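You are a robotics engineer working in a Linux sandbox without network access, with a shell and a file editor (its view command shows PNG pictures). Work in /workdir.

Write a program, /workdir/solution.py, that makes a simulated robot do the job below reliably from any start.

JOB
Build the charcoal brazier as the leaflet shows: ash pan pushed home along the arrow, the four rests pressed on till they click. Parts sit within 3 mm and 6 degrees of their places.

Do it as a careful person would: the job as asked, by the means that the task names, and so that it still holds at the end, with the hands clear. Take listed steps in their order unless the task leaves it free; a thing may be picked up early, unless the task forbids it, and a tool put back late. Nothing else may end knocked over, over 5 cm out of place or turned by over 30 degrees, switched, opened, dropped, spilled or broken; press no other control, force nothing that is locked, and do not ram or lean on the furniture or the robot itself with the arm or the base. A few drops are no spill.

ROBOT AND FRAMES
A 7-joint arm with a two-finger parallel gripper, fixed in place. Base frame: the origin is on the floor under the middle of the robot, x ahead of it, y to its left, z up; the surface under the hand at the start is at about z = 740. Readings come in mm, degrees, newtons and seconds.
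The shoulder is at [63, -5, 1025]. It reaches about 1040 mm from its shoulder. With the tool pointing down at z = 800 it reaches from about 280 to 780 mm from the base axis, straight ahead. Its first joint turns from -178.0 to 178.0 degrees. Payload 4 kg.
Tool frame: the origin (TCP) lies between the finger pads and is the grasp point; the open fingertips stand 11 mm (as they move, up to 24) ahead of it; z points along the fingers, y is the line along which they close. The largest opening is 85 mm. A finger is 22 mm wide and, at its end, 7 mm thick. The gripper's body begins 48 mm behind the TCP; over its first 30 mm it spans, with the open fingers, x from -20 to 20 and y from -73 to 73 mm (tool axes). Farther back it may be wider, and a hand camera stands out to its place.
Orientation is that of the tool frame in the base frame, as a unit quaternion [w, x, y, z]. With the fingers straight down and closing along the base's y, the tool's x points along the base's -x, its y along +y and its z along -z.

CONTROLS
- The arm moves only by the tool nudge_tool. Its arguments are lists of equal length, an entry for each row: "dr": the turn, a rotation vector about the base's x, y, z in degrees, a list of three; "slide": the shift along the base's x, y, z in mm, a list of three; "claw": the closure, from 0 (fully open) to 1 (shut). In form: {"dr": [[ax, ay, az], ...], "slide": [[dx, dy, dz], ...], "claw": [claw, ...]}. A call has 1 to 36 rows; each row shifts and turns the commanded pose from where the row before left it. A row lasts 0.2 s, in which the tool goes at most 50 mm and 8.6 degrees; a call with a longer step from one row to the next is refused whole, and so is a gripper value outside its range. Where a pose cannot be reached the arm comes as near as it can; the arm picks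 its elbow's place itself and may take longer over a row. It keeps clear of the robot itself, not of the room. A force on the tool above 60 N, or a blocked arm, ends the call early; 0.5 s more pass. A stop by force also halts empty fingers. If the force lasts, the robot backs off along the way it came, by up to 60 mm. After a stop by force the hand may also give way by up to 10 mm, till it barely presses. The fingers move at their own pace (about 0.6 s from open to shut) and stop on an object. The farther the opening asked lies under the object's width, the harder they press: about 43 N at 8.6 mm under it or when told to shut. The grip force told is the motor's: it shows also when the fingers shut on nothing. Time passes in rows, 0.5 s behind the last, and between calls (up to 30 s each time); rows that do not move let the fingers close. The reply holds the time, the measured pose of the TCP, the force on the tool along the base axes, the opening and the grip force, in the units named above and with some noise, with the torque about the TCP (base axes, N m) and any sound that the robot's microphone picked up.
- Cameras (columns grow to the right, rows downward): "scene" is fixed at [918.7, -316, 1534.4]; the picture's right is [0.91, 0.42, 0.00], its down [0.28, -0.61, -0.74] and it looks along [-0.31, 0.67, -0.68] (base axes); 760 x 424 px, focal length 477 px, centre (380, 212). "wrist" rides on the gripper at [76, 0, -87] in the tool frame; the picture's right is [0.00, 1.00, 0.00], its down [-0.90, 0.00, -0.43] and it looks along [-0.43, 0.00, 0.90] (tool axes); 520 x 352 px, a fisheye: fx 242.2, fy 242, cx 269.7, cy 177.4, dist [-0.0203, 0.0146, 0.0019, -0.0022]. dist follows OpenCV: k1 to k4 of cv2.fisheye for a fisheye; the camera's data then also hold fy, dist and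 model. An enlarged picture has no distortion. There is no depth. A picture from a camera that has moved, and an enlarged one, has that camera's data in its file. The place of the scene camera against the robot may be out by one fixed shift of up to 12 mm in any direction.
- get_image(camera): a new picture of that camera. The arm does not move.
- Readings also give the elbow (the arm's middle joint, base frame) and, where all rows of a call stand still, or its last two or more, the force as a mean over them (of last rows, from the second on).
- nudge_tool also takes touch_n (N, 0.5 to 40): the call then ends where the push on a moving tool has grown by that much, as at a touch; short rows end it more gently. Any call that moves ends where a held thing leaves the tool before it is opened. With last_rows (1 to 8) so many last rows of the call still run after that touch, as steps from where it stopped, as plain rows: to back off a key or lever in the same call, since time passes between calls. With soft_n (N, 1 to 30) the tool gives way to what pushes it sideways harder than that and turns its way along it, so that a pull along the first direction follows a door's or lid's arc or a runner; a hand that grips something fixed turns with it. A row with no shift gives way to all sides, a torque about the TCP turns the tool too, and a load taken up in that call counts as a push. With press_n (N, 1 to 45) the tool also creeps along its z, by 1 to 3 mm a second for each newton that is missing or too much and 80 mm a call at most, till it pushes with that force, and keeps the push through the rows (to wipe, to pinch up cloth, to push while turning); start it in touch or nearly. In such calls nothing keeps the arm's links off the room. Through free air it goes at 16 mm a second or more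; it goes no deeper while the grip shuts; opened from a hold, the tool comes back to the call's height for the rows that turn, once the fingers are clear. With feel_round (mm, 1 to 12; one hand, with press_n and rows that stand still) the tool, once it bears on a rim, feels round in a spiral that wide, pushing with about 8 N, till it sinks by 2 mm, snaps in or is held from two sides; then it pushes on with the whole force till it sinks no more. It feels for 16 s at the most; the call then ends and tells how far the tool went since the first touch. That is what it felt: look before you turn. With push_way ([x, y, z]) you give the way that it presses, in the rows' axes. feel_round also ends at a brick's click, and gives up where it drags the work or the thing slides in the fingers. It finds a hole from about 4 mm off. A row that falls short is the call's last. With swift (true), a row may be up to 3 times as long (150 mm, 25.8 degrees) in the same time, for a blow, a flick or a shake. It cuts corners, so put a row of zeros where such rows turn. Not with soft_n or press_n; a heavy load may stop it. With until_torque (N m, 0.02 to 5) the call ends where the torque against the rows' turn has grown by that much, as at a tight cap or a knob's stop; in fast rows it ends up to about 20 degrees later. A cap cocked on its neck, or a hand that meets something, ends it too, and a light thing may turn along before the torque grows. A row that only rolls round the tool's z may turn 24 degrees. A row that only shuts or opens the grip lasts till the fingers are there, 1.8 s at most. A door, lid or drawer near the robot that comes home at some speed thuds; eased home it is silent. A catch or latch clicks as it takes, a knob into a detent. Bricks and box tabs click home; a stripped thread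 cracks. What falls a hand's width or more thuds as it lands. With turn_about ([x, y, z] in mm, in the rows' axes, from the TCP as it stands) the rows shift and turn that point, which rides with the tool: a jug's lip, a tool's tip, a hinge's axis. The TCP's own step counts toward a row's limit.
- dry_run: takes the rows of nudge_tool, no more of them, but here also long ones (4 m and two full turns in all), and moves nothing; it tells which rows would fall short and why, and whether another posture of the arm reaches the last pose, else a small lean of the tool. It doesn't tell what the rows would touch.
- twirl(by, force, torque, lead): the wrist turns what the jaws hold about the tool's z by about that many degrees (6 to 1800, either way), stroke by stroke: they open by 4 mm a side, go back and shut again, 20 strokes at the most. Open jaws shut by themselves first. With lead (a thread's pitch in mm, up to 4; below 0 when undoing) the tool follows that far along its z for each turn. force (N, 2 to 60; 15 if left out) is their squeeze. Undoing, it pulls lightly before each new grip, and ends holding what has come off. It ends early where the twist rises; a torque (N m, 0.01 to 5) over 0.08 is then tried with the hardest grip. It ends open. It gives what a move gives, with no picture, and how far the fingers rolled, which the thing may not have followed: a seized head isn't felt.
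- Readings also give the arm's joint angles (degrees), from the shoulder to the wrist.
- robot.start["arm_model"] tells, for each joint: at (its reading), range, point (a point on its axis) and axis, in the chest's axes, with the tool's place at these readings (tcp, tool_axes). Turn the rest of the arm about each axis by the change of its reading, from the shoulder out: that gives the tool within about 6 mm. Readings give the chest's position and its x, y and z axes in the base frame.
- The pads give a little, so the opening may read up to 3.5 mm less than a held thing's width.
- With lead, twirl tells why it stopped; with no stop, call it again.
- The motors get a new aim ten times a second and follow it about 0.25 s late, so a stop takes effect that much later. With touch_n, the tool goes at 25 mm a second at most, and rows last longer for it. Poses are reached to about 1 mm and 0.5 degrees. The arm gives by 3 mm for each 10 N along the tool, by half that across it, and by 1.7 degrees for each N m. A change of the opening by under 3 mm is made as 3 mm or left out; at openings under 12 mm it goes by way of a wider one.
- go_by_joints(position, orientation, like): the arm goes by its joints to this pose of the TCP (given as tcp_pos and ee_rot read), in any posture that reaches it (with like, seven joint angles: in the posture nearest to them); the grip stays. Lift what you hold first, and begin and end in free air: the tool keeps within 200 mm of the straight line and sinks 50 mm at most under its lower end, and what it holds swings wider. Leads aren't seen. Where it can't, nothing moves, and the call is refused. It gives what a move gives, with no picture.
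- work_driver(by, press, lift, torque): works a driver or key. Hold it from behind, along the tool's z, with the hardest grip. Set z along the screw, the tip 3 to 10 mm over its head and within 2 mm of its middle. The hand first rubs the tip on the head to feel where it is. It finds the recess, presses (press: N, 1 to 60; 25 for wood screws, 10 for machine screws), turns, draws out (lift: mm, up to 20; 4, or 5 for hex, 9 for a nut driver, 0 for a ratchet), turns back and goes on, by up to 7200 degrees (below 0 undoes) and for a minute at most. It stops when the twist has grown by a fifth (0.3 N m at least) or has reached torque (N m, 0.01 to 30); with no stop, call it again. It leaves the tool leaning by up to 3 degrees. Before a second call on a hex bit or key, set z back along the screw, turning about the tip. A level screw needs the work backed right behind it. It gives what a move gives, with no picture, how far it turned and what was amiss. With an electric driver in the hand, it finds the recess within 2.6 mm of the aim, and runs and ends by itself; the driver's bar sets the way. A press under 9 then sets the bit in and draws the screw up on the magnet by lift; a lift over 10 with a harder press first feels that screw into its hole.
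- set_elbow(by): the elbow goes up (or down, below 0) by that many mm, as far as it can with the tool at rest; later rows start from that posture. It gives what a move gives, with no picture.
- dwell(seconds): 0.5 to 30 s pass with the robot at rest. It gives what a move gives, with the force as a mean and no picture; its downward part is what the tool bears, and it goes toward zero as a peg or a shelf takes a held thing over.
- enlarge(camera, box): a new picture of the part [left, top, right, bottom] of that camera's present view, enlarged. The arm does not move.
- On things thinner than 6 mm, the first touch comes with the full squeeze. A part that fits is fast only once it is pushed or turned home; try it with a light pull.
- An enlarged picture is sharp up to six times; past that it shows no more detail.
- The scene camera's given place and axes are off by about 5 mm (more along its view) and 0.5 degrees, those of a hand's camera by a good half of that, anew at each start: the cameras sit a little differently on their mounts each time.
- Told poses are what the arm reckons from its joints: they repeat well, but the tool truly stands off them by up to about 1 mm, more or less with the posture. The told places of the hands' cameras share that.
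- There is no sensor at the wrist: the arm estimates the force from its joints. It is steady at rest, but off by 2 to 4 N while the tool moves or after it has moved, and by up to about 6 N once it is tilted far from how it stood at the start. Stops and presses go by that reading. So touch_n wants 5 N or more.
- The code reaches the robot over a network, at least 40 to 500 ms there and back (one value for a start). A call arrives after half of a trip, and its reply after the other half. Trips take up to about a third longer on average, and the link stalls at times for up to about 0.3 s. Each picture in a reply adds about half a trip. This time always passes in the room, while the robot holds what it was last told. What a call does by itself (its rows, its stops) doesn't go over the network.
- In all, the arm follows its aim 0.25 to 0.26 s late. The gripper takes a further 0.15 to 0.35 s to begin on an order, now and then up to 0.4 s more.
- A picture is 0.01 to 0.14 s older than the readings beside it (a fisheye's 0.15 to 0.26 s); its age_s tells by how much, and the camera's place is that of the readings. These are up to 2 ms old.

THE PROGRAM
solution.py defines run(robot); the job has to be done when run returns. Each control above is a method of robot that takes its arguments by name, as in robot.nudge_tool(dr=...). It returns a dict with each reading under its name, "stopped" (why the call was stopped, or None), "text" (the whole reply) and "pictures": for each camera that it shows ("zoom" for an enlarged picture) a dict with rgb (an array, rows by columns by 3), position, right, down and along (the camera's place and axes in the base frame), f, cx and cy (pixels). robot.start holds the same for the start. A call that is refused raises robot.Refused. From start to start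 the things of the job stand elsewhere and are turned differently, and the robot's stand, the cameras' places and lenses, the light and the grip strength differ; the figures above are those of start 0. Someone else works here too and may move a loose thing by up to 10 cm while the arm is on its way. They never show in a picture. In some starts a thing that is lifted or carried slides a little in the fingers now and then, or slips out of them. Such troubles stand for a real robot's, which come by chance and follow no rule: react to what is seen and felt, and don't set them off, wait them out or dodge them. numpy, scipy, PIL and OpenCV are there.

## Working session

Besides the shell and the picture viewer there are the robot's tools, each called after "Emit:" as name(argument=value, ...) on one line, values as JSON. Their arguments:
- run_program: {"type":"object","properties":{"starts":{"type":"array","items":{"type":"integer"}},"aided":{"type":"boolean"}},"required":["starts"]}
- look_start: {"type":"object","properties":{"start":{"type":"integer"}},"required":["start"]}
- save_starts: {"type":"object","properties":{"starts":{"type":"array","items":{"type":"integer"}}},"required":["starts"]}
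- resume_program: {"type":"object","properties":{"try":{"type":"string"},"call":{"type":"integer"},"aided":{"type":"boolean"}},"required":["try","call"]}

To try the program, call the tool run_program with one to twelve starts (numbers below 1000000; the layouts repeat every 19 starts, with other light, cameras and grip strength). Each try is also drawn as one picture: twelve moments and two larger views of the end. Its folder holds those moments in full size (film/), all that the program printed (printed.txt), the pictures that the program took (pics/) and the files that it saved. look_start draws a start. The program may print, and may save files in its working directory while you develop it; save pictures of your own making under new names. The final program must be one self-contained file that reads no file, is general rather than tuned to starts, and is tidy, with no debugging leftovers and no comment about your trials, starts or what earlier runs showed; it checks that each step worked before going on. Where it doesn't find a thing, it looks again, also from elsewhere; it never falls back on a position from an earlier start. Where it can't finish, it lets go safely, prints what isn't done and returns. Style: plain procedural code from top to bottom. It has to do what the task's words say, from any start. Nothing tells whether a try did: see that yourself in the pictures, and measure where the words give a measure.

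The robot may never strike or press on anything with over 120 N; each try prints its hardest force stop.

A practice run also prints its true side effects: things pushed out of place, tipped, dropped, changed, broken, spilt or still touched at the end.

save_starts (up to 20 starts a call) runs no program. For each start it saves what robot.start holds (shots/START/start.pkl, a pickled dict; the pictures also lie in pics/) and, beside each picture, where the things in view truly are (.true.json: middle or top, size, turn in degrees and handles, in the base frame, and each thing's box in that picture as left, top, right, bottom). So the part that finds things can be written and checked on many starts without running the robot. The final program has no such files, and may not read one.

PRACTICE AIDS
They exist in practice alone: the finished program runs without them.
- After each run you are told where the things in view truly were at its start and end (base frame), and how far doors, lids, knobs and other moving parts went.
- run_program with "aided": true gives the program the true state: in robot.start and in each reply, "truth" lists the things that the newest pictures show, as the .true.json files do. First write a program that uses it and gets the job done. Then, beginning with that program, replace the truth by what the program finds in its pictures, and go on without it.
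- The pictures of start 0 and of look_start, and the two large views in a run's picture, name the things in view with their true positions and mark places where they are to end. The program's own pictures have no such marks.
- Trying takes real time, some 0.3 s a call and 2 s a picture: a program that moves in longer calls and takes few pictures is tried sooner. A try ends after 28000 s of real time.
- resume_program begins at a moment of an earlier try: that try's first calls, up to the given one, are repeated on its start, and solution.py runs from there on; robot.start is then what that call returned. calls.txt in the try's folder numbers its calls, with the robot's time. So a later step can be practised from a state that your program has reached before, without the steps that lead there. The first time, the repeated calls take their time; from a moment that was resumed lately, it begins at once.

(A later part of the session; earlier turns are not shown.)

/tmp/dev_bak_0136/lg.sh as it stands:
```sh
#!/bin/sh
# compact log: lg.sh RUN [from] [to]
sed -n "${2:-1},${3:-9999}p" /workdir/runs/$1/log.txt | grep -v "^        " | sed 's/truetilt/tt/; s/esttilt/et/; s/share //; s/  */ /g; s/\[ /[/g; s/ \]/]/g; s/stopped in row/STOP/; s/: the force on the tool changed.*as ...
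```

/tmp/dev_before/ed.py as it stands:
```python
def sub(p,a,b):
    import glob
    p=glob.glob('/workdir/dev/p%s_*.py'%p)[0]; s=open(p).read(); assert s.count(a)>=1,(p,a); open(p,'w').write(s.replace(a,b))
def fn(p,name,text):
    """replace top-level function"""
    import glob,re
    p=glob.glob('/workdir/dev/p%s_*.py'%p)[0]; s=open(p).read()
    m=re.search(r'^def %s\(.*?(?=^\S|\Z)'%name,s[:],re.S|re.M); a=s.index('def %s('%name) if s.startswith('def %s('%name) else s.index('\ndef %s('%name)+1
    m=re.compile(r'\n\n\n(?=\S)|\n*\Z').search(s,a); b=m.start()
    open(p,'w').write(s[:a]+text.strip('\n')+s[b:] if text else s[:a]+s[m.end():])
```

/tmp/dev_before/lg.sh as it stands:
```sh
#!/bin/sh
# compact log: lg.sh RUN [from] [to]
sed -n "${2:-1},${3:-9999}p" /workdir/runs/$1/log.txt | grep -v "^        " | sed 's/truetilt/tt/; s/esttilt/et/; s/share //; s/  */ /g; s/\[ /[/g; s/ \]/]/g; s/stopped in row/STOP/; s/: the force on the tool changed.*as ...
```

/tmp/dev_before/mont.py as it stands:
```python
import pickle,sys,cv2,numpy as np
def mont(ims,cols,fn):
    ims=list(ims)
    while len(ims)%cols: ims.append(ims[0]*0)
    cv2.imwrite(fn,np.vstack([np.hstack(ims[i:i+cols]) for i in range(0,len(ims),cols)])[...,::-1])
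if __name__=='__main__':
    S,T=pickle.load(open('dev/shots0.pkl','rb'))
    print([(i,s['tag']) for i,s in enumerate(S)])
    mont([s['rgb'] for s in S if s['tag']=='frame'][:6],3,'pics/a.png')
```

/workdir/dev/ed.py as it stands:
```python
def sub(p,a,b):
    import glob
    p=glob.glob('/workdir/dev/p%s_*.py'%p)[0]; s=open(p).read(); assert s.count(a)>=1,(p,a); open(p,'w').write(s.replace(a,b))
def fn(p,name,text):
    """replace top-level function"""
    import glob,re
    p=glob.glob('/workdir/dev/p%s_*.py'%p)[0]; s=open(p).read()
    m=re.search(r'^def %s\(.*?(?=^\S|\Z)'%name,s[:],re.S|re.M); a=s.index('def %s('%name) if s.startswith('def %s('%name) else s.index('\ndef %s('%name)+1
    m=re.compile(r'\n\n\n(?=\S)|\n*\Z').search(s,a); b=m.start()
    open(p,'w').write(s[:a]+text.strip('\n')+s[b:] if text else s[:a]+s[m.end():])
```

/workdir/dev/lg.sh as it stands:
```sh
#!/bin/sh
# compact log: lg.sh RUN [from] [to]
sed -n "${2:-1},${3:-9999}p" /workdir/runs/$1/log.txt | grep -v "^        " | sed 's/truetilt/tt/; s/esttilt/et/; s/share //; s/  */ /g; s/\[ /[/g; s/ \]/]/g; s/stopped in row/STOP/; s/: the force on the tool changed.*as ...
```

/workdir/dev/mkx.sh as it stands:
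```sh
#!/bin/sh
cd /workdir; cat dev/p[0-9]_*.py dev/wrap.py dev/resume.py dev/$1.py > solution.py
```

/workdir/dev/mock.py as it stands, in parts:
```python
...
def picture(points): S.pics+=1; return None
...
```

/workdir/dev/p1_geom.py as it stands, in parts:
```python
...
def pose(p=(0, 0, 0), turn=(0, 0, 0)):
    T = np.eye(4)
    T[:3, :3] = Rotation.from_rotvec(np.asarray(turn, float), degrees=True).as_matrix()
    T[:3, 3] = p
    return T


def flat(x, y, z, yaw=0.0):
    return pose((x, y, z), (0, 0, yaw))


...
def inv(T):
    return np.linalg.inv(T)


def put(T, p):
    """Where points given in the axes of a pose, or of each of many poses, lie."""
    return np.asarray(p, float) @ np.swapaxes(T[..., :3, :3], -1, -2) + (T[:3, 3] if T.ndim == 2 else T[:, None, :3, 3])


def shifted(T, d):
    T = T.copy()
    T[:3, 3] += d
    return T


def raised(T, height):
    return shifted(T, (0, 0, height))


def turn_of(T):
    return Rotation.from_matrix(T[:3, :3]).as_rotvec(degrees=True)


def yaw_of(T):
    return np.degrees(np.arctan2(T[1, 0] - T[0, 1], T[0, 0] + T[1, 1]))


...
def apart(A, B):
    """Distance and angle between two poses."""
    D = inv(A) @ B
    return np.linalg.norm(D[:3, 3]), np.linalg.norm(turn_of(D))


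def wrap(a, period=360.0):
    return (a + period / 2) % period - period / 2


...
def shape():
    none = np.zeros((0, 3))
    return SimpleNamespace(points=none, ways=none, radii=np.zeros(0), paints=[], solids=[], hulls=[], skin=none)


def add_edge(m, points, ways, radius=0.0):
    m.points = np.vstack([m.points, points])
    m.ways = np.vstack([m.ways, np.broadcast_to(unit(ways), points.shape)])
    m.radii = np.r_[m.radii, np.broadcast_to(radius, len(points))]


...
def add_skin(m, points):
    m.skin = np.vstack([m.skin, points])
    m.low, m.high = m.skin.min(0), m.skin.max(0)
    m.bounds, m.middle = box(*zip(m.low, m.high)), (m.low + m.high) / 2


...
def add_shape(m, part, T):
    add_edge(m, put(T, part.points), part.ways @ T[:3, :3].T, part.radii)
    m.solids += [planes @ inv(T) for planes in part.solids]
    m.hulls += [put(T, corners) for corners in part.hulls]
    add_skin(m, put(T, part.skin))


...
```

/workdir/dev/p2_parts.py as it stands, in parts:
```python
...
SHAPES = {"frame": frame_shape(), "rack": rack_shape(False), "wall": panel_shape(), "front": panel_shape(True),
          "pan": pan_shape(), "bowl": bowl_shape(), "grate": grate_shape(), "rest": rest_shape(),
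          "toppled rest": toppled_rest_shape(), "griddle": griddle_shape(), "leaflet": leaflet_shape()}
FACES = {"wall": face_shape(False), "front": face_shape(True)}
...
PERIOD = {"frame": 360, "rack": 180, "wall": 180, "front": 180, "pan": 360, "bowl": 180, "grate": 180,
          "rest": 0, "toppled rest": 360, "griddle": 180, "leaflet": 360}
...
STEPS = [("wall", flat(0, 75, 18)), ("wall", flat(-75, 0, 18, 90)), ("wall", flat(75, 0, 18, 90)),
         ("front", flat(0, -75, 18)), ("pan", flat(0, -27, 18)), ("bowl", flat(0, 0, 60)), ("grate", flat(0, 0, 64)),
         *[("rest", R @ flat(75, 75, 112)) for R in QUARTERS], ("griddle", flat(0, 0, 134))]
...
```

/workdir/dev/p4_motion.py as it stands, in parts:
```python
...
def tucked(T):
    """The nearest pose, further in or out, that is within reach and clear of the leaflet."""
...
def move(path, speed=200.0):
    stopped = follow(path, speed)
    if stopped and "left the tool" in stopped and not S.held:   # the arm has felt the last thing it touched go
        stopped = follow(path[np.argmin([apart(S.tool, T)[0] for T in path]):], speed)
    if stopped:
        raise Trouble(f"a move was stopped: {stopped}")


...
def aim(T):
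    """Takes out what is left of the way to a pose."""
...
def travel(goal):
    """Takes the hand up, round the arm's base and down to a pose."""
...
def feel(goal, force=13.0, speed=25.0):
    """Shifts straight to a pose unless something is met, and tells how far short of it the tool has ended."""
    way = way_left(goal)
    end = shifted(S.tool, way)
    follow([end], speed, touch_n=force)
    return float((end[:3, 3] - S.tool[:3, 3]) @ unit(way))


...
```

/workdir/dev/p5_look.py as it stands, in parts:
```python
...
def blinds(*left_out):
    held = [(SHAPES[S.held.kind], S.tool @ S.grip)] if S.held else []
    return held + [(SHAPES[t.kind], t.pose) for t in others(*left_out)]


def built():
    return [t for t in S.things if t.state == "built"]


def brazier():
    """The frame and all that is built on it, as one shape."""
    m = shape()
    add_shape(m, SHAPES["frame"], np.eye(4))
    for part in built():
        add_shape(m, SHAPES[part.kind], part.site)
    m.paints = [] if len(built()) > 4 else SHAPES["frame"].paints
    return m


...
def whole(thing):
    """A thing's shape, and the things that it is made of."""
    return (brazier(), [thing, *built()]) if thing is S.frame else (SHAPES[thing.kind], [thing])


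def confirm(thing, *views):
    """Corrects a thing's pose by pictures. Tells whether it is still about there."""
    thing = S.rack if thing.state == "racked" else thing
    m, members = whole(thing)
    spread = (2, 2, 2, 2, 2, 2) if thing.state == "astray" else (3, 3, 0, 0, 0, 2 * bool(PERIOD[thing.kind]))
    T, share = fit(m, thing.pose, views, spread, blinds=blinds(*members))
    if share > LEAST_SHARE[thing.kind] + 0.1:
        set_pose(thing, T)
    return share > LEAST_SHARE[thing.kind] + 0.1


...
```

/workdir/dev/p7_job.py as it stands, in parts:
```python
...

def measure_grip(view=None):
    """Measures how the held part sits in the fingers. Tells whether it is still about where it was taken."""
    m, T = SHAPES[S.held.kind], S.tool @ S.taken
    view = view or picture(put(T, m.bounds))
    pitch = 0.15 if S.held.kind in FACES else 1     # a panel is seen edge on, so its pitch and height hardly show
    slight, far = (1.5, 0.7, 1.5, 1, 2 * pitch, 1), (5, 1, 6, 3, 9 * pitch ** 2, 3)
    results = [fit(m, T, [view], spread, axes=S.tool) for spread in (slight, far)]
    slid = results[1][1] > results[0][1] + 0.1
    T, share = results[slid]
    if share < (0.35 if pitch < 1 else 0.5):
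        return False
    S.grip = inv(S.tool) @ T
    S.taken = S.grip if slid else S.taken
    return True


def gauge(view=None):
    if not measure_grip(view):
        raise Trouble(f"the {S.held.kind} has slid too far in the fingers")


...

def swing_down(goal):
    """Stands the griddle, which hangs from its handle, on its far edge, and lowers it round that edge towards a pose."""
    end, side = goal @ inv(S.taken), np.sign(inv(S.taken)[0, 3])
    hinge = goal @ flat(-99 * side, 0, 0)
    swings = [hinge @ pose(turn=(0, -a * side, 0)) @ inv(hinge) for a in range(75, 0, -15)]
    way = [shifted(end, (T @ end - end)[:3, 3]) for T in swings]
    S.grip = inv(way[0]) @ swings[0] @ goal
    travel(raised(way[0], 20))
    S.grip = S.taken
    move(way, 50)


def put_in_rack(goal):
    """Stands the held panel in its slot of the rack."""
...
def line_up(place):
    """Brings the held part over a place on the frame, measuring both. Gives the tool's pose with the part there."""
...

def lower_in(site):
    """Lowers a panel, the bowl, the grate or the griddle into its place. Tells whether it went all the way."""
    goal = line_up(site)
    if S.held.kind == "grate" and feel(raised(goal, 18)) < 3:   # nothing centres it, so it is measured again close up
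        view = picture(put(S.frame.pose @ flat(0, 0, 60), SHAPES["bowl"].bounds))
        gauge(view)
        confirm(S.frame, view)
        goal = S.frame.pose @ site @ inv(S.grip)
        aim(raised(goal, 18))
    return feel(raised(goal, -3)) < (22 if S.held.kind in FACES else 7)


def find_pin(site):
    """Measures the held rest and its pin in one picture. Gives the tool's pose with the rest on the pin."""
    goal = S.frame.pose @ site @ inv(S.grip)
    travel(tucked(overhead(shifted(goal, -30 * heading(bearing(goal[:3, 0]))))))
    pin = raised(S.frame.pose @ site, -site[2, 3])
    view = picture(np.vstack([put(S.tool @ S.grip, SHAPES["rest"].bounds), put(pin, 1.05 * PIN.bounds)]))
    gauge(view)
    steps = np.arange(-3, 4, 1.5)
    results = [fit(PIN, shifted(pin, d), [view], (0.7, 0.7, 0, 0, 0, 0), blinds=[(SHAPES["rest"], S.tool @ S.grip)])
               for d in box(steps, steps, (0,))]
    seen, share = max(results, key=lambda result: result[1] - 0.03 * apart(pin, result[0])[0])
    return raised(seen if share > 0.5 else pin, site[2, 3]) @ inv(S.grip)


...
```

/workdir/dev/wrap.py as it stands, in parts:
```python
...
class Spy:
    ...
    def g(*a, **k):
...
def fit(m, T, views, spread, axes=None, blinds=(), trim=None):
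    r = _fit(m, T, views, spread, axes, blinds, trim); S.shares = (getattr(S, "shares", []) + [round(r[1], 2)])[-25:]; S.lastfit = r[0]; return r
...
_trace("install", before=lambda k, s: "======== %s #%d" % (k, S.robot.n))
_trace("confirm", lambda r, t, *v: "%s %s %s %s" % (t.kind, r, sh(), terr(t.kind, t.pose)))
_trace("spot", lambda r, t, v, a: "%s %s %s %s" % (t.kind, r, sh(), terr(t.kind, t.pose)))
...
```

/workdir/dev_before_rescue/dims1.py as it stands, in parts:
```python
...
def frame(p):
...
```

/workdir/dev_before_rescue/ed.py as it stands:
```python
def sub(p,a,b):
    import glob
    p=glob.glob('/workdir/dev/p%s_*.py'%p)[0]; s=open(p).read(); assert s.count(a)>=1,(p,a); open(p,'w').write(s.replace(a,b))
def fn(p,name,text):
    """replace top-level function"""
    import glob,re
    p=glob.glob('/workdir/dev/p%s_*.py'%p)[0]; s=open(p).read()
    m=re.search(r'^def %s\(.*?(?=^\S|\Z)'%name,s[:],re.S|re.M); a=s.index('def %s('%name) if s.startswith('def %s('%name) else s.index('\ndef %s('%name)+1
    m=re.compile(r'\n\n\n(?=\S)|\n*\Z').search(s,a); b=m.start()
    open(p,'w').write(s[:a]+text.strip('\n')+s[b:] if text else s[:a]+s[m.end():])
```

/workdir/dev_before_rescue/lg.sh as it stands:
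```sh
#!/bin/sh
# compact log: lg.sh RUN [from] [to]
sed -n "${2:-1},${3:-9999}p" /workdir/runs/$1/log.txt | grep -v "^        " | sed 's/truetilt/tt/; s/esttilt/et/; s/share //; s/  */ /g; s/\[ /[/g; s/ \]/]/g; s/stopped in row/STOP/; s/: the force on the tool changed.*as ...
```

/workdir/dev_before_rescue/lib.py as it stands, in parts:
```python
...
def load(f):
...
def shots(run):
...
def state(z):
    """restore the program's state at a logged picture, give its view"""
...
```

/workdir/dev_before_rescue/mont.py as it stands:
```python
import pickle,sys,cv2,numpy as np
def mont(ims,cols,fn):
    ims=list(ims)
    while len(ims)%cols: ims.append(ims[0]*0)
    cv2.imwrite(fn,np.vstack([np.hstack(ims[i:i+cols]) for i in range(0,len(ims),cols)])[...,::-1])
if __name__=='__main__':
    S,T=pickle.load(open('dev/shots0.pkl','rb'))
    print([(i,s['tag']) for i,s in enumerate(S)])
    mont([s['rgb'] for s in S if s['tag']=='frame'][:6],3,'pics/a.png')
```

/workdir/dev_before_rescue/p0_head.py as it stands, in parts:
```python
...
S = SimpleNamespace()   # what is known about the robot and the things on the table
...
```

View /tmp/m.png

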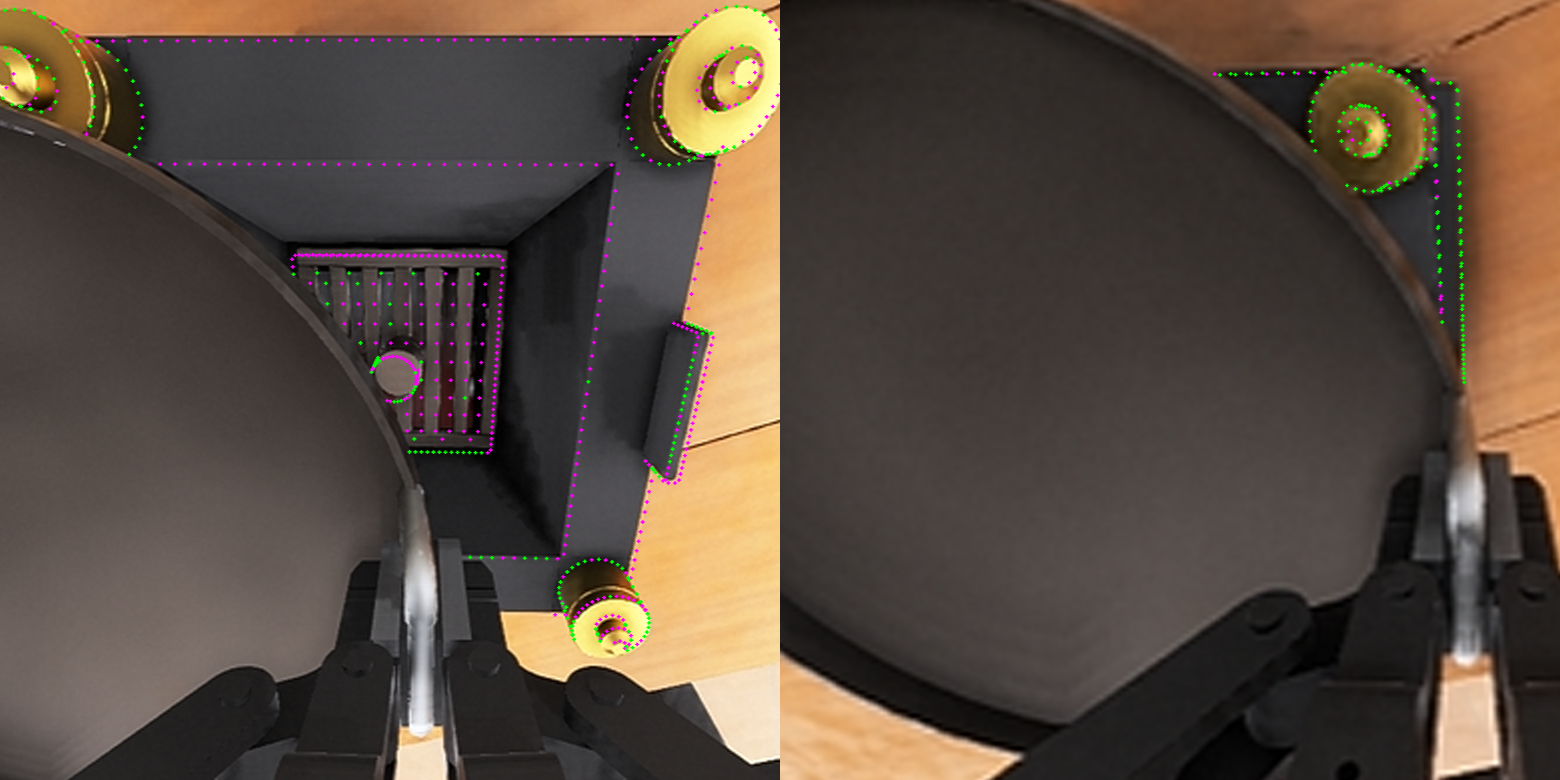

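```bash
cd /workdir; export OMP_NUM_THREADS=1; cat > dev/t_grid.py <<'E'
exec(open('/workdir/dev/lib.py').read())
import re
rows=[]
RM=shape()
for k,s in STEPS:
    if k=='rest': add_shape(RM,SHAPES['rest'],s)
for d in sorted(sum([glob.glob('/workdir/runs/%s_*'%r) for r in ('044','045','052','054','059','060')],[])):
    Z=pickle.load(open(d+'/shots.pkl','rb'))
    if Z[-2]['held']!='griddle': continue
    v=state(Z[-1]); g=[t for t in S.things if t.kind=='griddle'][0]; g.state='astray'
    F0=S.frame.pose.copy(); G0=g.pose.copy(); confirm(S.frame,v); T,sh=fit(SHAPES['griddle'],g.pose,[v],(2,2,1.5,1,1,2),blinds=blinds(g))
    Fr,shr=fit(RM,S.frame.pose,[v],(2,2,0,0,0,1),blinds=[(SHAPES['griddle'],T)])
    off=(T-Fr)[:2,3]; Ffin=S.frame.pose.copy()
    v=state(Z[-2]); F=S.frame.pose.copy()
    out=[];shs=[]
    lv=state(Z[-3]); A,sh=fit(RM,F,[lv],(1.5,1.5,0,0,0,1),blinds=blinds(*whole(S.frame)[1])); out.append(A); shs.append(sh)
    v=state(Z[-2]); S.taken=S.grip.copy(); gauge(v)
    for start in (F,A):
        for m in (RM,brazier()):
            T,sh=fit(m,start,[v],(1,1,0,0,0,.2),blinds=blinds(*whole(S.frame)[1])); out.append(T); shs.append(sh)
    R=S.tool[:2,:2].T
    rows.append([R@off]+[R@(off+(T-F)[:2,3]) for T in out])
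    print(d[-11:],np.round(shs,2),*np.round(rows[-1],1),np.round((Fr-Ffin)[:2,3],1))
rows=np.array(rows); print('mean',rows.mean(0).ravel()); print('rms',np.sqrt((rows**2).sum(2).mean(0)),'max',np.linalg.norm(rows,axis=2).max(0))
E
python dev/t_grid.py | tail -16
```

```text
54_start110 [0.44 0.64 0.68 0.65 0.66] [-0.4 -0.9] [0.  0.3] [ 0.6 -0.9] [ 0.8 -1.7] [ 0.5 -0.8] [ 0.8 -1.6] [-0. -0.]
54_start111 [0.6  0.88 0.8  0.88 0.8 ] [-0.1 -0.2] [-0.3 -0.1] [-1.   0.4] [-1.1  0.1] [-1.1  0.3] [-1.2  0. ] [-0.  0.]
54_start112 [0.67 0.86 0.81 0.86 0.83] [0.9 1.7] [1.  1.7] [-0.2  0.8] [0.1 0.6] [0.2 0.5] [0.5 0.3] [-0.  0.]
54_start113 [0.55 0.75 0.75 0.75 0.74] [ 1.  -1.3] [ 0.4 -1.4] [ 0.4 -0.8] [ 0.9 -0.4] [ 0.3 -0.9] [ 0.8 -0.4] [0. 0.]
54_start115 [0.67 0.73 0.84 0.74 0.82] [-1.1 -0.4] [-1.  -1.4] [-0.3 -0.3] [-0.2 -0.2] [-0.4 -0.5] [-0.2 -0.2] [-0. -0.]
59_start116 [0.58 0.76 0.67 0.75 0.68] [1.7 0.2] [1.3 0.3] [0.7 0.1] [ 1.  -0.3] [0.7 0.1] [ 1.  -0.3] [-0. -0.]
59_start117 [0.66 0.9  0.84 0.93 0.83] [-0.4  1.7] [0.7 0.1] [0.8 0.5] [0.4 0.3] [0.8 0.4] [0.3 0.2] [-0. -0.]
59_start118 [0.59 0.84 0.66 0.85 0.67] [0.3 1.6] [-0.3  0.7] [-0.3  1.8] [-0.   1.7] [-0.5  1.5] [-0.2  1.5] [-0.  0.]
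59_start119 [0.62 0.89 0.87 0.89 0.87] [ 1.4 -0.6] [0.4 0.2] [ 1.2 -1.2] [ 1.3 -1.1] [ 0.3 -0.3] [ 0.6 -0.5] [-0.  0.]
59_start120 [0.68 0.81 0.74 0.82 0.74] [ 2.7 -0.4] [1.7 0. ] [1.7 0.5] [ 1.9 -0.1] [1.4 0.2] [ 1.6 -0.2] [-0. -0.]
59_start121 [0.78 0.76 0.72 0.77 0.71] [ 0.5 -1.4] [ 0.2 -1.8] [ 0.9 -1.1] [ 1.1 -1. ] [ 0.8 -1.2] [ 1.  -1.1] [-0. -0.]
59_start122 [0.59 0.86 0.83 0.86 0.83] [-0.4 -1.4] [-0.4 -2.2] [-0.3 -1.3] [-0.4 -1.4] [-0.5 -1.5] [-0.5 -1.5] [0. 0.]
59_start123 [0.56 0.77 0.71 0.77 0.71] [2.  0.2] [0.9 1.2] [ 2.9 -0.4] [2.9 0.1] [2.  0.6] [2.1 0.8] [-0. -0.]
60_start119 [0.67 0.88 0.85 0.91 0.85] [1.1 1.4] [-0.9  0.4] [-0.  -1.1] [ 0.1 -1. ] [-1.1 -0.2] [-0.9 -0.4] [-0. -0.]
mean [ 0.44  0.03  0.25  0.06  0.39 -0.11  0.41 -0.19  0.24 -0.05  0.29 -0.14]
rms [1.49 1.35 1.2  1.23 1.17 1.19] max [2.69 3.24 2.97 2.89 2.56 2.57]
```

```bash
cd /workdir; export OMP_NUM_THREADS=1; python - <<'E'
s=open('/workdir/dev/t_grid.py').read()
a=s.index("    for start in (F,A):"); b=s.index("    R=S.tool")
s=s[:a]+"    for sp in ((3,3,0,0,0,2),(3,3,0,0,0,.5),(1.5,1.5,0,0,0,.3)):\n        T,sh=fit(brazier(),F,[v],sp,blinds=blinds(*whole(S.frame)[1])); out.append(T); shs.append(sh)\n"+s[b:]
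s=s.replace("    print(d[-11:]","    0 and print(d[-11:]")
exec(s)
E
```

```text
mean [ 0.44  0.03  0.25  0.06  0.36 -0.25  0.39 -0.22  0.4  -0.2 ]
rms [1.49 1.35 1.43 1.28 1.23] max [2.69 3.24 3.73 2.62 2.76]
```

```bash
cd /workdir; python - <<'E'
exec(open('dev/ed.py').read())
sub(7,'if share < (0.35 if pitch < 1 else 0.5):','if share < {"wall": 0.35, "front": 0.35, "griddle": 0.56}.get(S.held.kind, 0.5):')
fn(7,'swing_down','''
def swing_down(goal):
    """Stands the griddle, which hangs from its handle, on its far edge, and lowers it round that edge towards a pose."""
    end, side = goal @ inv(S.taken), np.sign(inv(S.taken)[0, 3])
    hinge = goal @ flat(-99 * side, 0, 0)
    swings = [hinge @ pose(turn=(0, -a * side, 0)) @ inv(hinge) for a in (75, 60, 45, 30, 15)]
    way = [shifted(end, (T @ end - end)[:3, 3] + (0, 0, 10)) for T in swings]
    S.grip = inv(way[0]) @ swings[0] @ goal
    start = tucked(raised(way[0], 20))
    travel(start)
    S.grip, inward = S.taken, (start - way[0])[:3, 3] * (1, 1, 0)
    move([shifted(T, share * inward) for T, share in zip(way, (1, 1, 1, 0.5, 0))], 50)
''')
fn(7,'lower_in','''
def lower_in(site):
    """Lowers a panel, the bowl, the grate or the griddle into its place. Tells whether it went all the way."""
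    goal = line_up(site)
    if S.held.kind in ("grate", "griddle") and feel(raised(goal, 18)) < 3:  # nothing centres these two: look again
        view = picture(np.vstack([put(S.frame.pose @ flat(0, 0, 60), SHAPES["bowl"].bounds), held_bounds()]))
        gauge(view)
        confirm(S.frame, view, spread=(2, 2, 0, 0, 0, 0.3))
        goal = S.frame.pose @ site @ inv(S.grip)
        aim(raised(goal, 18))
    return feel(raised(goal, -3)) < (22 if S.held.kind in FACES else 7)
''')
sub(7,'def measure_grip(view=None):','''def held_bounds():
    return put(S.tool @ S.taken, SHAPES[S.held.kind].bounds)


def measure_grip(view=None):''')
sub(7,'view = view or picture(put(T, m.bounds))','view = view or picture(held_bounds())')
sub(7,'np.vstack([put(S.tool @ S.grip, SHAPES["rest"].bounds), put(pin','np.vstack([held_bounds(), put(pin')
sub(5,'def confirm(thing, *views):','def confirm(thing, *views, spread=None):')
sub(5,'''    spread = (2, 2, 2, 2, 2, 2) if thing.state == "astray" else (3, 3, 0, 0, 0, 2 * bool(PERIOD[thing.kind]))
    T, share = fit(m, thing.pose, views, spread, blinds=blinds(*members))''','''    usual = (2, 2, 2, 2, 2, 2) if thing.state == "astray" else (3, 3, 0, 0, 0, 2 * bool(PERIOD[thing.kind]))
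    T, share = fit(m, thing.pose, views, spread or usual, blinds=blinds(*members))''')
E
sed -i 's/_trace("confirm", lambda r, t, \*v:/_trace("confirm", lambda r, t, *v, **k:/' dev/wrap.py; dev/mkx.sh exp12
```

```text
(no output)
```

Emit:
resume_program(try="059_start119", call=392, aided=true)

```text
start 119: the program ran to its end; ended at 1298 s after 415 calls; force stops 0; side effects: none; picture: runs/061_start119/film.png
truly, at the start (base frame, mm): brazier frame middle [665.0, 15.0, 803.0], turned -101.0 degrees; brazier front middle [413.0, 280.0, 793.0], turned -90.0 degrees; brazier wall middle [453.0, 280.0, 793.0], turned -90.0 degrees; brazier wall middle [497.0, 280.0, 793.0], turned -90.0 degrees; brazier wall middle [537.0, 280.0, 793.0], turned -90.0 degrees; ash pan middle [459.0, -98.0, 757.0], turned -15.0 degrees; fire bowl middle [839.0, 336.0, 775.0], turned -178.0 degrees; fire grate middle [469.0, -302.0, 756.0], turned -87.0 degrees; round griddle middle [650.0, -367.0, 760.0], turned -169.0 degrees; griddle rest middle [427.0, 446.0, 755.0], turned 102.0 degrees; griddle rest middle [495.0, 474.0, 755.0], turned 152.0 degrees; griddle rest middle [633.0, 197.0, 755.0], turned -49.0 degrees; griddle rest middle [408.0, -434.0, 755.0], turned 88.0 degrees
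truly, at the end (base frame, mm): brazier frame middle [654.0, 97.0, 803.0], turned -109.0 degrees; brazier front middle [583.0, 120.0, 803.0], turned -109.0 degrees; brazier wall middle [677.0, 168.0, 803.0], turned 161.0 degrees; ash pan middle [628.0, 107.0, 775.0], turned -109.0 degrees; fire bowl middle [655.0, 97.0, 836.0], turned 71.0 degrees; round griddle middle [654.0, 97.0, 894.0], turned -108.0 degrees; griddle rest middle [607.0, 192.0, 868.0], turned 82.0 degrees; griddle rest middle [749.0, 144.0, 868.0], turned 133.0 degrees; griddle rest middle [701.0, 2.0, 868.0], turned -69.0 degrees; griddle rest middle [559.0, 50.0, 868.0], turned 67.0 degrees
Trying again: the griddle has left the fingers
Trying again: the frame can't be made out
Trying again: the frame can't be made out
Trying again: the frame can't be made out
Trying again: the frame can't be made out
Trying again: the frame can't be made out
DONE
```

```bash
cd /workdir; dev/lg.sh 061_start119 | cut -c1-150 | grep -v "spot\|seek\|feel\|line_up"
```

```text
 675 gauge pic0 [0.42, 0.42] moved [0. 0. -0. 0. 0. 0.] err [12.5 167.5 58.6] yaw -20.1 tt 126 et 1.1 TRUEoff [18.5 167.4 57.3]
 675 trouble the griddle has slid too far in the fingers
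 675 recover #4
 687 arc [654.1 -315.9 946.3] [-0.2 -0.2 -3.3] [0.1 -0.1 -0.2] 5.6
 691 arc [605.2 -324.7 934.7] [1.3 1.1 -1.2] [-0.1 0.1 -0.3] 5.6
 695 arc [560.1 -333.3 909.2] [-0.3 0.7 -0.6] [-0.1 -0.2 -0.1] 5.6
 698 arc [559. -358.9 872.3] [-1.3 0.5 -0.1] [-0. 0.1 -0.2] 5.6
 702 arc [568.3 -383.5 829.] [-0.3 0.5 0.] [0. -0.1 0.] 5.6
 703 set_down #24
 705 #26 rows 7 tcp [554.8 -385.6 785.7] F [-0.7 2. 3.7] gap 5.6 touch 13.0 STOP 6 touch much a 
 713 install ======== griddle #29
 713 find_fallen #29 pic7
 744 settle griddle loose pic12 0.78 at [650.5 -368.4 759.6] err [-0.5 -0.4 -0.4] yaw 0.0 tt 0 et 0.0
 759 confirm griddle True pic13 [0.72] err [-0.3 -0.2 -0.4] yaw -0.4 tt 0 et 0.0
 759 find_fallen griddle loose err [-0.3 -0.2 -0.4] yaw -0.4 tt 0 et 0.0
 761 confirm griddle True pic14 [0.7] err [-1.2 0. -0.4] yaw -0.5 tt 0 et 0.0
 772 #60 rows 9 tcp [555.3 -387.4 768.1] F [-0.4 0. 2.7] gap 24.0 touch 13.0 
 776 grasp griddle True gap 5.2 lean 0 j1-az 8 j2.. [59 18 65 -20 58 -28] F 32
 778 gauge pic16 [0.77, 0.79] moved [-1.3 0.4 -0.2 0.8 0.1 0.4] err [-1. -0.4 -0.8] yaw -0.6 tt 1 et 0.7 TRUEoff [-0.8 -0.8 -2.3]
 778 #65 rows 7 tcp [555. -388.1 916.1] F [0.3 -0.2 1.] gap 0.0 touch None STOP 6: the held thing left the tool; the commande 
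 781 !! move #65 the griddle has left the fingers
 781 recover #65
 783 install ======== griddle #67
 783 find_fallen #67 pic17
 815 settle griddle loose pic22 0.76 at [654. -366.1 759.6] err [-1. -1.1 -0.4] yaw 0.4 tt 0 et 0.0
 830 confirm griddle True pic23 [0.72] err [-1.3 -1.1 -0.4] yaw 0.6 tt 0 et 0.0
 830 find_fallen griddle loose err [-1.3 -1.1 -0.4] yaw 0.6 tt 0 et 0.0
 832 confirm griddle True pic24 [0.72] err [-1. -1.3 -0.4] yaw 0.8 tt 0 et 0.0
 840 #98 rows 9 tcp [560. -385.2 767.9] F [0.1 1.2 2.7] gap 24.0 touch 13.0 
 844 grasp griddle True gap 5.2 lean 0 j1-az 7 j2.. [59 16 64 -17 58 -30] F 32
 847 gauge pic26 [0.84, 0.82] moved [-0.4 0.1 -0.3 0.7 -0.2 0.4] err [-0.7 -0.1 -0.4] yaw -0.7 tt 1 et 0.8 TRUEoff [0.2 -0.8 -1.8]
 855 gauge pic27 [0.83, 0.81] moved [-1. 0.3 2.1 -0.5 -0.3 0.5] err [0.1 -1.1 1.1] yaw -0.0 tt 0 et 1.3 TRUEoff [-0.5 -0.6 4.]
 856 confirm frame False pic28 [0.08] err [11.7 -83.1 -2.] yaw 8.3 tt 0 et 0.0
 875 gauge pic31 [0.82, 0.8] moved [-0.5 0.2 3.4 -0.1 -0.3 0.2] err [-0.2 -0.3 -0.1] yaw -0.4 tt 1 et 0.5 TRUEoff [-0.1 -0.1 3.6]
 876 confirm frame False pic32 [0.41] err [1.2 0. -2.] yaw 0.5 tt 0 et 0.0
 885 gauge pic34 [0.87, 0.84] moved [-1. 0.3 3. -0.2 -0.2 0.4] err [0.2 -0.5 0.5] yaw -0.3 tt 0 et 0.5 TRUEoff [-0.8 -0.1 3.9]
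 887 confirm frame False pic35 [0.41] err [0.5 -3.5 -2.] yaw 0.6 tt 0 et 0.0
 896 gauge pic37 [0.85, 0.81] moved [-1. 0.3 2.7 -0.3 -0.3 0.4] err [0.2 -0.8 0.4] yaw -0.5 tt 1 et 0.3 TRUEoff [-0.8 -0.3 3.6]
 897 confirm frame False pic38 [0.41] err [1.6 -4.1 -2.] yaw -1.7 tt 0 et 0.0
 902 recover #139
 904 set_down #141
 911 #144 rows 7 tcp [559. -386.5 773.4] F [-1.5 1.4 5.4] gap 5.2 touch 13.0 
 919 install ======== griddle #147
 923 confirm griddle True pic41 [0.85, 0.83, 0.77] err [-0.5 -0.3 -0.4] yaw -0.3 tt 0 et 0.0
 931 #157 rows 9 tcp [558.3 -386.8 767.1] F [0.4 1.1 2.7] gap 24.0 touch 13.0 
 935 grasp griddle True gap 5.2 lean 0 j1-az 9 j2.. [60 20 64 -22 59 -27] F 32
 938 gauge pic43 [0.79, 0.79] moved [-0.8 -0.2 -0.7 1. 0. 0.4] err [-0.6 -0.6 -1.] yaw 0.2 tt 1 et 0.7 TRUEoff [-0.6 -1.1 -3.3]
 946 gauge pic44 [0.79, 0.81] moved [-0.5 -0.1 -0.5 1. 0.1 0.2] err [0.5 -0.6 -1.2] yaw 0.2 tt 0 et 0.4 TRUEoff [-0.8 -0.7 -3.5]
 948 confirm frame False pic45 [0.39] err [1.6 -4.2 -2.] yaw -1.7 tt 0 et 0.0
 957 gauge pic47 [0.79, 0.8] moved [-0.6 -0.1 -0.3 1. 0.1 0.3] err [0.6 -0.9 -1.2] yaw -0.4 tt 0 et 0.2 TRUEoff [-1. -1. -3.3]
 958 confirm frame False pic48 [0.4] err [1.9 -4.2 -2.] yaw -1.4 tt 0 et 0.0
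 967 gauge pic50 [0.82, 0.83] moved [-0.7 -0.1 -0.3 1. 0.1 0.3] err [0.2 -0.2 -0.9] yaw 0.4 tt 0 et 0.3 TRUEoff [-0.3 -0.4 -3.]
 969 confirm frame False pic51 [0.43] err [1.6 -4.6 -2.] yaw -1.7 tt 0 et 0.0
 977 gauge pic53 [0.78, 0.78] moved [-0.5 -0.1 -0.4 1. 0.1 0.2] err [0.8 0.1 -0.5] yaw -0.4 tt 0 et 0.2 TRUEoff [-0.8 0.1 -2.7]
 979 confirm frame False pic54 [0.41] err [2.2 -4. -2.] yaw -1.5 tt 0 et 0.0
 983 recover #194
 986 set_down #196
 992 #199 rows 7 tcp [558.2 -387.5 767.8] F [0.2 1.1 -1.2] gap 5.2 touch 13.0 
 999 install ======== griddle #202
 1003 confirm griddle True pic57 [0.78, 0.78, 0.74] err [-0.4 -1. -0.4] yaw -0.3 tt 0 et 0.0
 1011 #212 rows 9 tcp [558.2 -385.2 768.9] F [0.2 1.3 2.7] gap 24.0 touch 13.0 
 1015 grasp griddle True gap 5.2 lean 12 j1-az 13 j2.. [55 24 78 -19 42 -30] F 34
 1018 gauge pic59 [0.82, 0.83] moved [-0.1 -0. -0.2 0.5 0.1 0.3] err [-0.3 -0.2 -1.2] yaw -0.1 tt 0 et 0.3 TRUEoff [0.7 -0.5 -2.3]
 1026 gauge pic60 [0.85, 0.83] moved [-0.1 0. 0.6 0.7 0.3 0.3] err [0.8 -0.2 -0.5] yaw 0.1 tt 1 et 0.8 TRUEoff [-0.3 -0.1 -1.2]
 1028 confirm frame False pic61 [0.43] err [1.8 -4.4 -2.] yaw -1.7 tt 0 et 0.0
 1031 gauge pic62 [0.77, 0.75] moved [-0.1 0.1 0.4 0.6 0.3 0.3] err [0.6 -0.6 -1.1] yaw 0.3 tt 0 et 0.3 TRUEoff [0. -0.5 -1.9]
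 1033 confirm frame False pic63 [0.44] err [2.4 2.1 -2.] yaw 0.5 tt 0 et 0.0
 1036 gauge pic64 [0.79, 0.8] moved [0.1 0.1 0.2 0.6 0.3 0.2] err [0.6 -1. -0.5] yaw -0.0 tt 0 et 0.4 TRUEoff [-0.3 -0.8 -1.5]
 1038 confirm frame False pic65 [0.45] err [1.9 -4. -2.] yaw -0.3 tt 0 et 0.0
 1042 gauge pic66 [0.77, 0.76] moved [0.1 0.1 0.5 0.7 0.3 0.2] err [0.4 -0.5 -1.2] yaw 0.5 tt 0 et 0.1 TRUEoff [0.2 -0.4 -1.9]
 1044 confirm frame False pic67 [0.44] err [2.1 -4.1 -2.] yaw -0.5 tt 0 et 0.0
 1044 recover #237
 1046 set_down #239
 1053 #242 rows 7 tcp [557.9 -386. 769.4] F [-1. 1.5 -0.4] gap 5.2 touch 13.0 
 1061 install ======== griddle #245
 1064 confirm griddle True pic69 [0.77, 0.76, 0.74] err [-0.8 -0.6 -0.4] yaw -0.4 tt 0 et 0.0
 1073 #255 rows 9 tcp [559.1 -386.9 767.4] F [-1. 0.6 2.7] gap 24.0 touch 13.0 
 1077 grasp griddle True gap 5.2 lean 0 j1-az 9 j2.. [60 21 64 -22 60 -27] F 32
 1079 gauge pic71 [0.8, 0.8] moved [0.3 -0.1 -0.3 0.8 0.1 0.2] err [-0.5 -0.3 0.2] yaw 0.1 tt 1 et 0.6 TRUEoff [0.3 -0.8 -1.4]
 1087 gauge pic72 [0.81, 0.81] moved [0.1 -0.1 -0.1 0.8 0.2 0.2] err [0.5 -0.7 -0.3] yaw 0.3 tt 0 et 0.6 TRUEoff [-0.3 -0.8 -1.8]
 1088 confirm frame False pic73 [0.42] err [1.8 -3.9 -2.] yaw -0.8 tt 0 et 0.0
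 1097 gauge pic75 [0.79, 0.8] moved [0.2 -0.1 -0. 0.9 0.2 0.1] err [-0. -0.2 -0.1] yaw -0.4 tt 0 et 0.4 TRUEoff [0.4 -0.4 -1.6]
 1099 confirm frame False pic76 [0.41] err [1.6 -4.1 -2.] yaw -1.7 tt 0 et 0.0
 1108 gauge pic78 [0.8, 0.79] moved [0.2 0.1 -0.1 0.9 0.3 0.1] err [-0.2 -0.4 -0.9] yaw -0.6 tt 0 et 0.2 TRUEoff [0.4 -0.5 -2.4]
 1110 confirm frame False pic79 [0.4] err [1.7 -4.2 -2.] yaw -1.5 tt 0 et 0.0
 1119 gauge pic81 [0.77, 0.78] moved [0.3 -0.1 0.2 0.9 0.2 0.1] err [0.2 -0.7 -0.9] yaw -0.6 tt 0 et 0.2 TRUEoff [-0. -0.9 -2.2]
 1121 confirm frame False pic82 [0.39] err [1.7 -3.8 -2.] yaw -1.5 tt 0 et 0.0
 1125 recover #292
 1127 set_down #294
 1135 #297 rows 7 tcp [560.1 -388.8 770.6] F [-1.8 1.5 1.4] gap 5.2 touch 13.0 
 1143 install ======== griddle #300
 1146 confirm griddle True pic85 [0.84, 0.82, 0.77] err [-1.1 -1. -0.4] yaw -0.2 tt 0 et 0.0
 1154 #310 rows 8 tcp [560.7 -387. 769.6] F [-0.8 1.6 2.4] gap 24.0 touch 13.0 
 1159 grasp griddle True gap 5.2 lean 12 j1-az 13 j2.. [55 25 77 -20 42 -30] F 33
 1162 gauge pic87 [0.79, 0.79] moved [-0.3 -0. 0.6 0.6 -0. 0.4] err [-0.3 -1. -0.2] yaw 0.6 tt 0 et 0.5 TRUEoff [-0.6 -0.7 -0.8]
 1170 gauge pic88 [0.84, 0.83] moved [-0.5 0. 0.6 0.5 0.1 0.4] err [0.7 -0.8 -1.3] yaw 0.4 tt 0 et 0.4 TRUEoff [-0.5 -0.7 -1.8]
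 1171 confirm frame False pic89 [0.4] err [2.1 -3.9 -2.] yaw -1.5 tt 0 et 0.0
 1175 gauge pic90 [0.83, 0.84] moved [-0.1 0.1 0.5 0.6 0.1 0.2] err [-0.1 -0.2 -1.2] yaw 0.2 tt 0 et 0.3 TRUEoff [0.5 -0.3 -1.5]
 1177 confirm frame False pic91 [0.43] err [1.9 -4.2 -2.] yaw -0.2 tt 0 et 0.0
 1180 gauge pic92 [0.87, 0.86] moved [-0.6 0. 0.9 0.6 0.2 0.4] err [0.1 -0.8 -0.8] yaw 0.3 tt 0 et 0.2 TRUEoff [-0.1 -0.9 -0.9]
 1182 confirm frame False pic93 [0.44] err [2. -4. -2.] yaw -0.5 tt 0 et 0.0
 1186 gauge pic94 [0.86, 0.85] moved [-0.4 0. 1.1 0.7 0.2 0.3] err [0.4 -0.9 -1.2] yaw 0.4 tt 1 et 0.3 TRUEoff [-0.3 -0.9 -1.3]
 1188 confirm frame False pic95 [0.44] err [2.1 2.3 -2.] yaw 0.3 tt 0 et 0.0
 1188 recover #335
 1190 set_down #337
 1197 #340 rows 7 tcp [559.8 -385.9 770.] F [-0.6 1.4 -1.3] gap 5.6 touch 13.0 
 1204 install ======== griddle #343
 1208 confirm griddle True pic97 [0.86, 0.86, 0.75] err [-1. -0.8 -0.4] yaw 0.2 tt 0 et 0.0
 1216 #353 rows 8 tcp [561. -387.7 767.7] F [-0.3 0.5 1.9] gap 24.0 touch 13.0 
 1220 grasp griddle True gap 5.2 lean 0 j1-az 10 j2.. [60 23 64 -24 60 -26] F 32
 1223 gauge pic99 [0.79, 0.79] moved [-0.1 -0. -0.4 0.8 -0.1 0.2] err [-0.3 -0.7 -0.3] yaw -0.1 tt 1 et 0.6 TRUEoff [-0.3 -0.6 -2.]
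 1230 gauge pic100 [0.8, 0.8] moved [0.2 -0.1 0.2 1. -0. 0.1] err [0.7 -0.5 -0.9] yaw -0.1 tt 0 et 0.2 TRUEoff [-0.4 -0.6 -2.4]
 1232 confirm frame True pic101 [0.46] err [4.7 0.9 -2.] yaw -2.3 tt 0 et 0.0
 1235 gauge pic102 [0.85, 0.86] moved [0.2 -0.3 0.4 1. -0. 0.1] err [0.3 -0.5 -0.5] yaw 0.0 tt 0 et 0.3 TRUEoff [-0.1 -0.9 -1.9]
 1236 #368 rows 2 tcp [624.1 8.2 920.8] F [-0.1 1.4 -1.9] gap 5.2 touch 13.0 
 1239 gauge pic103 [0.85, 0.85] moved [-0.1 -0.1 -0.1 0.9 0. 0.2] err [-0.2 -0.5 -0.1] yaw -0.1 tt 0 et 0.2 TRUEoff [0.3 -0.8 -1.7]
 1239 confirm frame True pic103 [0.75] err [4.4 1.6 -2.] yaw -2.0 tt 0 et 0.0
 1240 #372 rows 5 tcp [623.9 6.1 902.3] F [-4.1 -1.7 4.9] gap 5.2 touch 13.0 
 1251 confirm frame True pic104 [0.8] err [0.5 -0.4 -2.] yaw 0.4 tt 0 et 0.0
 1251 sits True pic104 [0.91] off [-0.3 2.2 0.3 0.4 -0.6 -2.1] | err [-0.4 0.5 -0.1] yaw 0.4 tt 0 et 0.7
 1251 install ======== griddle #378
 1256 confirm griddle True pic105 [0.86] err [-0.1 -0.8 -0.1] yaw -0.0 tt 0 et 0.1
 1259 #386 rows 9 tcp [689.2 186.4 903.2] F [0. 1.3 2.2] gap 24.0 touch 13.0 
 1263 grasp griddle True gap 5.6 lean 12 j1-az 7 j2.. [48 16 60 -4 64 -38] F 33
 1266 gauge pic106 [0.82, 0.82] moved [-0.6 0.1 0.5 -0.6 -0. -0.4] err [-0.2 -0.8 -0.6] yaw -0.7 tt 0 et 0.3 TRUEoff [0.1 -0.6 -1.]
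 1270 gauge pic107 [0.81, 0.81] moved [-0.5 0.1 0.7 -0.6 -0.1 -0.3] err [0.3 -0.9 -0.2] yaw 0.2 tt 0 et 0.6 TRUEoff [-0.6 -0.5 -0.6]
 1272 confirm frame False pic108 [0.43] err [0.5 -0.4 -2.] yaw 0.4 tt 0 et 0.0
 1276 gauge pic109 [0.79, 0.8] moved [-0.6 0.1 0.5 -0.5 -0. -0.3] err [0.3 -1.1 0.2] yaw 0.2 tt 0 et 0.3 TRUEoff [-0.8 -0.8 -0.4]
 1278 confirm frame True pic110 [0.53] err [1. -0.9 -2.] yaw 0.3 tt 0 et 0.0
 1282 gauge pic111 [0.83, 0.84] moved [-0.5 0.1 0.5 -0.5 -0. -0.2] err [0.3 -1.3 -0.5] yaw 0.1 tt 0 et 0.3 TRUEoff [-0.7 -0.9 -1.1]
 1283 #405 rows 2 tcp [684.2 187.6 922.3] F [1.1 2.5 -2.3] gap 5.6 touch 13.0 
 1285 gauge pic112 [0.85, 0.86] moved [-0.4 0.1 0.6 -0.6 -0. -0.2] err [-0.2 -0.7 -0.8] yaw 0.1 tt 0 et 0.2 TRUEoff [0. -0.4 -1.1]
 1285 confirm frame True pic112 [0.89] err [0.2 -0.6 -2.] yaw 0.3 tt 0 et 0.0
 1287 #409 rows 5 tcp [683.8 188.6 904.4] F [-0.7 1.8 4.6] gap 5.6 touch 13.0 
 1297 confirm frame True pic113 [0.8] err [0.3 -0.5 -2.] yaw 0.4 tt 0 et 0.0
 1297 sits True pic113 [0.91] off [-0.6 -0.4 0.3 0.2 -0.6 0.2] | err [0.1 0.3 -0.1] yaw -0.4 tt 0 et 0.6
 1297 recover #415
 1297 END
```

```bash
cd /workdir; export OMP_NUM_THREADS=1; cat > dev/t_look.py <<'E'
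exec(open('/workdir/dev/lib.py').read())
def model(skip):
    m=shape(); add_shape(m,SHAPES['frame'],np.eye(4))
    for p in built():
        if p.kind in skip:
            q=SimpleNamespace(**vars(SHAPES[p.kind])); k=skip[p.kind]; q.points,q.ways,q.radii=q.points[::k],q.ways[::k],q.radii[::k]
            add_shape(m,q,p.site)
        else: add_shape(m,SHAPES[p.kind],p.site)
    return m
VAR=[{}, {'grate':9999}, {'grate':9999,'bowl':3}]
res={}
for d in sorted(sum([glob.glob('/workdir/runs/%s_*'%r) for r in ('044','045','060','061')],[])):
    Z=pickle.load(open(d+'/shots.pkl','rb')); L=open(d+'/log.txt').read()
    import re
    for i in map(int,re.findall(r'confirm frame \w+ pic(\d+)',L)):
        z=Z[i]
        if z['held'] not in('rest','griddle'): continue
        v=state(z); tr=[a for a in v.truth if a['name'].endswith('frame')]
        if not tr: continue
        G=flat(*tr[0]['centre'][:2],740,tr[0]['yaw'])
        if apart(G,S.frame.pose)[0]>8: continue
        row=[]
        for var in VAR:
            T,sh=fit(model(var),S.frame.pose,[v],(3,3,0,0,0,2),blinds=blinds(*whole(S.frame)[1])); row.append([sh,apart(T,G)[0],abs(wrap(yaw_of(T)-yaw_of(G)))])
        res.setdefault((z['held'],d[14:17]>'05'),[]).append(row)
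for k,r in res.items():
    r=np.array(r); print(k,len(r))
    for j,var in enumerate(VAR): print('  ',var,'share',np.percentile(r[:,j,0],[0,10,50]),'err',np.percentile(r[:,j,1],[50,90,100]),'yaw',np.percentile(r[:,j,2],[50,90,100]))
E
time python dev/t_look.py
```

```text
('rest', False) 64
   {} share [0.51 0.66 0.75] err [1.03 1.88 2.29] yaw [0.28 0.57 0.76]
   {'grate': 9999} share [0.55 0.63 0.71] err [0.98 1.84 2.1 ] yaw [0.28 0.57 0.69]
   {'grate': 9999, 'bowl': 3} share [0.53 0.59 0.68] err [0.85 1.59 1.92] yaw [0.28 0.73 1.04]
('griddle', False) 16
   {} share [0.57 0.58 0.69] err [0.97 1.78 1.98] yaw [0.25 0.55 0.73]
   {'grate': 9999} share [0.54 0.57 0.62] err [0.88 1.82 1.93] yaw [0.21 0.59 0.8 ]
   {'grate': 9999, 'bowl': 3} share [0.5  0.55 0.6 ] err [0.61 1.25 1.48] yaw [0.16 0.54 0.82]
('griddle', True) 26
   {} share [0.39 0.4  0.43] err [4.61 5.16 5.22] yaw [0.99 1.88 2.33]
   {'grate': 9999} share [0.52 0.63 0.65] err [1.26 1.39 1.53] yaw [0.22 0.42 0.67]
   {'grate': 9999, 'bowl': 3} share [0.53 0.57 0.64] err [0.99 1.27 1.85] yaw [0.3  0.41 0.44]
real	0m47.444s
user	0m46.571s
sys	0m0.600s
```

```bash
cd /workdir; export OMP_NUM_THREADS=1; python - <<'E'
exec(open('dev/ed.py').read())
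fn(1,'add_shape','''
def add_shape(m, part, T, edges=True):
    if edges:
        add_edge(m, put(T, part.points), part.ways @ T[:3, :3].T, part.radii)
    m.solids += [planes @ inv(T) for planes in part.solids]
    m.hulls += [put(T, corners) for corners in part.hulls]
    add_skin(m, put(T, part.skin))
''')
sub(5,'        add_shape(m, SHAPES[part.kind], part.site)\n','        add_shape(m, SHAPES[part.kind], part.site, edges=part.kind != "grate")  # the grate has too much play to go by\n')
exec(open('/workdir/dev/lib.py').read())
Z=shots('061_start119')
for i in (30,33,36,39,49,101):
    t=Z[i]['truth']; print(i,[(a['name'].split()[-1],a['centre'],a['yaw']) for a in t if a['name'].split()[-1] in('frame','grate','bowl','pan')])
for i in (33,36,39):
    v=state(Z[i]); confirm(S.frame,v); g=[t for t in S.things if t.kind=='grate'][0]
    T,sh=fit(SHAPES['grate'],g.pose,[v],(2,2,1.5,1,1,2),blinds=blinds(g)); D=inv(g.pose)@T; print(D[:3,3],turn_of(D),sh)
E
```

```text
30 [('frame', [654.0, 97.0, 803.0], -109.0), ('pan', [628.0, 107.0, 775.0], -109.0), ('bowl', [655.0, 97.0, 836.0], 71.0), ('grate', [656.0, 93.0, 820.0], -109.0)]
33 [('frame', [654.0, 97.0, 803.0], -109.0), ('pan', [628.0, 107.0, 775.0], -109.0), ('bowl', [655.0, 97.0, 836.0], 71.0), ('grate', [656.0, 93.0, 820.0], -109.0)]
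36 [('frame', [654.0, 97.0, 803.0], -109.0), ('pan', [628.0, 107.0, 775.0], -109.0), ('bowl', [655.0, 97.0, 836.0], 71.0), ('grate', [656.0, 93.0, 820.0], -109.0)]
39 [('frame', [654.0, 97.0, 803.0], -109.0), ('pan', [628.0, 107.0, 775.0], -109.0), ('bowl', [655.0, 97.0, 836.0], 71.0), ('grate', [656.0, 93.0, 820.0], -109.0)]
49 [('frame', [654.0, 97.0, 803.0], -109.0), ('pan', [628.0, 107.0, 775.0], -109.0), ('bowl', [655.0, 97.0, 836.0], 71.0), ('grate', [656.0, 93.0, 820.0], -109.0)]
101 [('frame', [654.0, 97.0, 803.0], -109.0), ('pan', [628.0, 107.0, 775.0], -109.0), ('bowl', [655.0, 97.0, 836.0], 71.0), ('grate', [656.0, 93.0, 820.0], -109.0)]
[-2.84 -2.18 -0.27] [-0.   -0.07 -0.23] 0.9772188663482666
[-2.87 -2.32 -0.26] [ 0.07  0.01 -0.27] 0.9647648334503174
[-2.93 -2.26 -0.51] [ 0.13 -0.04 -0.35] 0.9744226932525635
```

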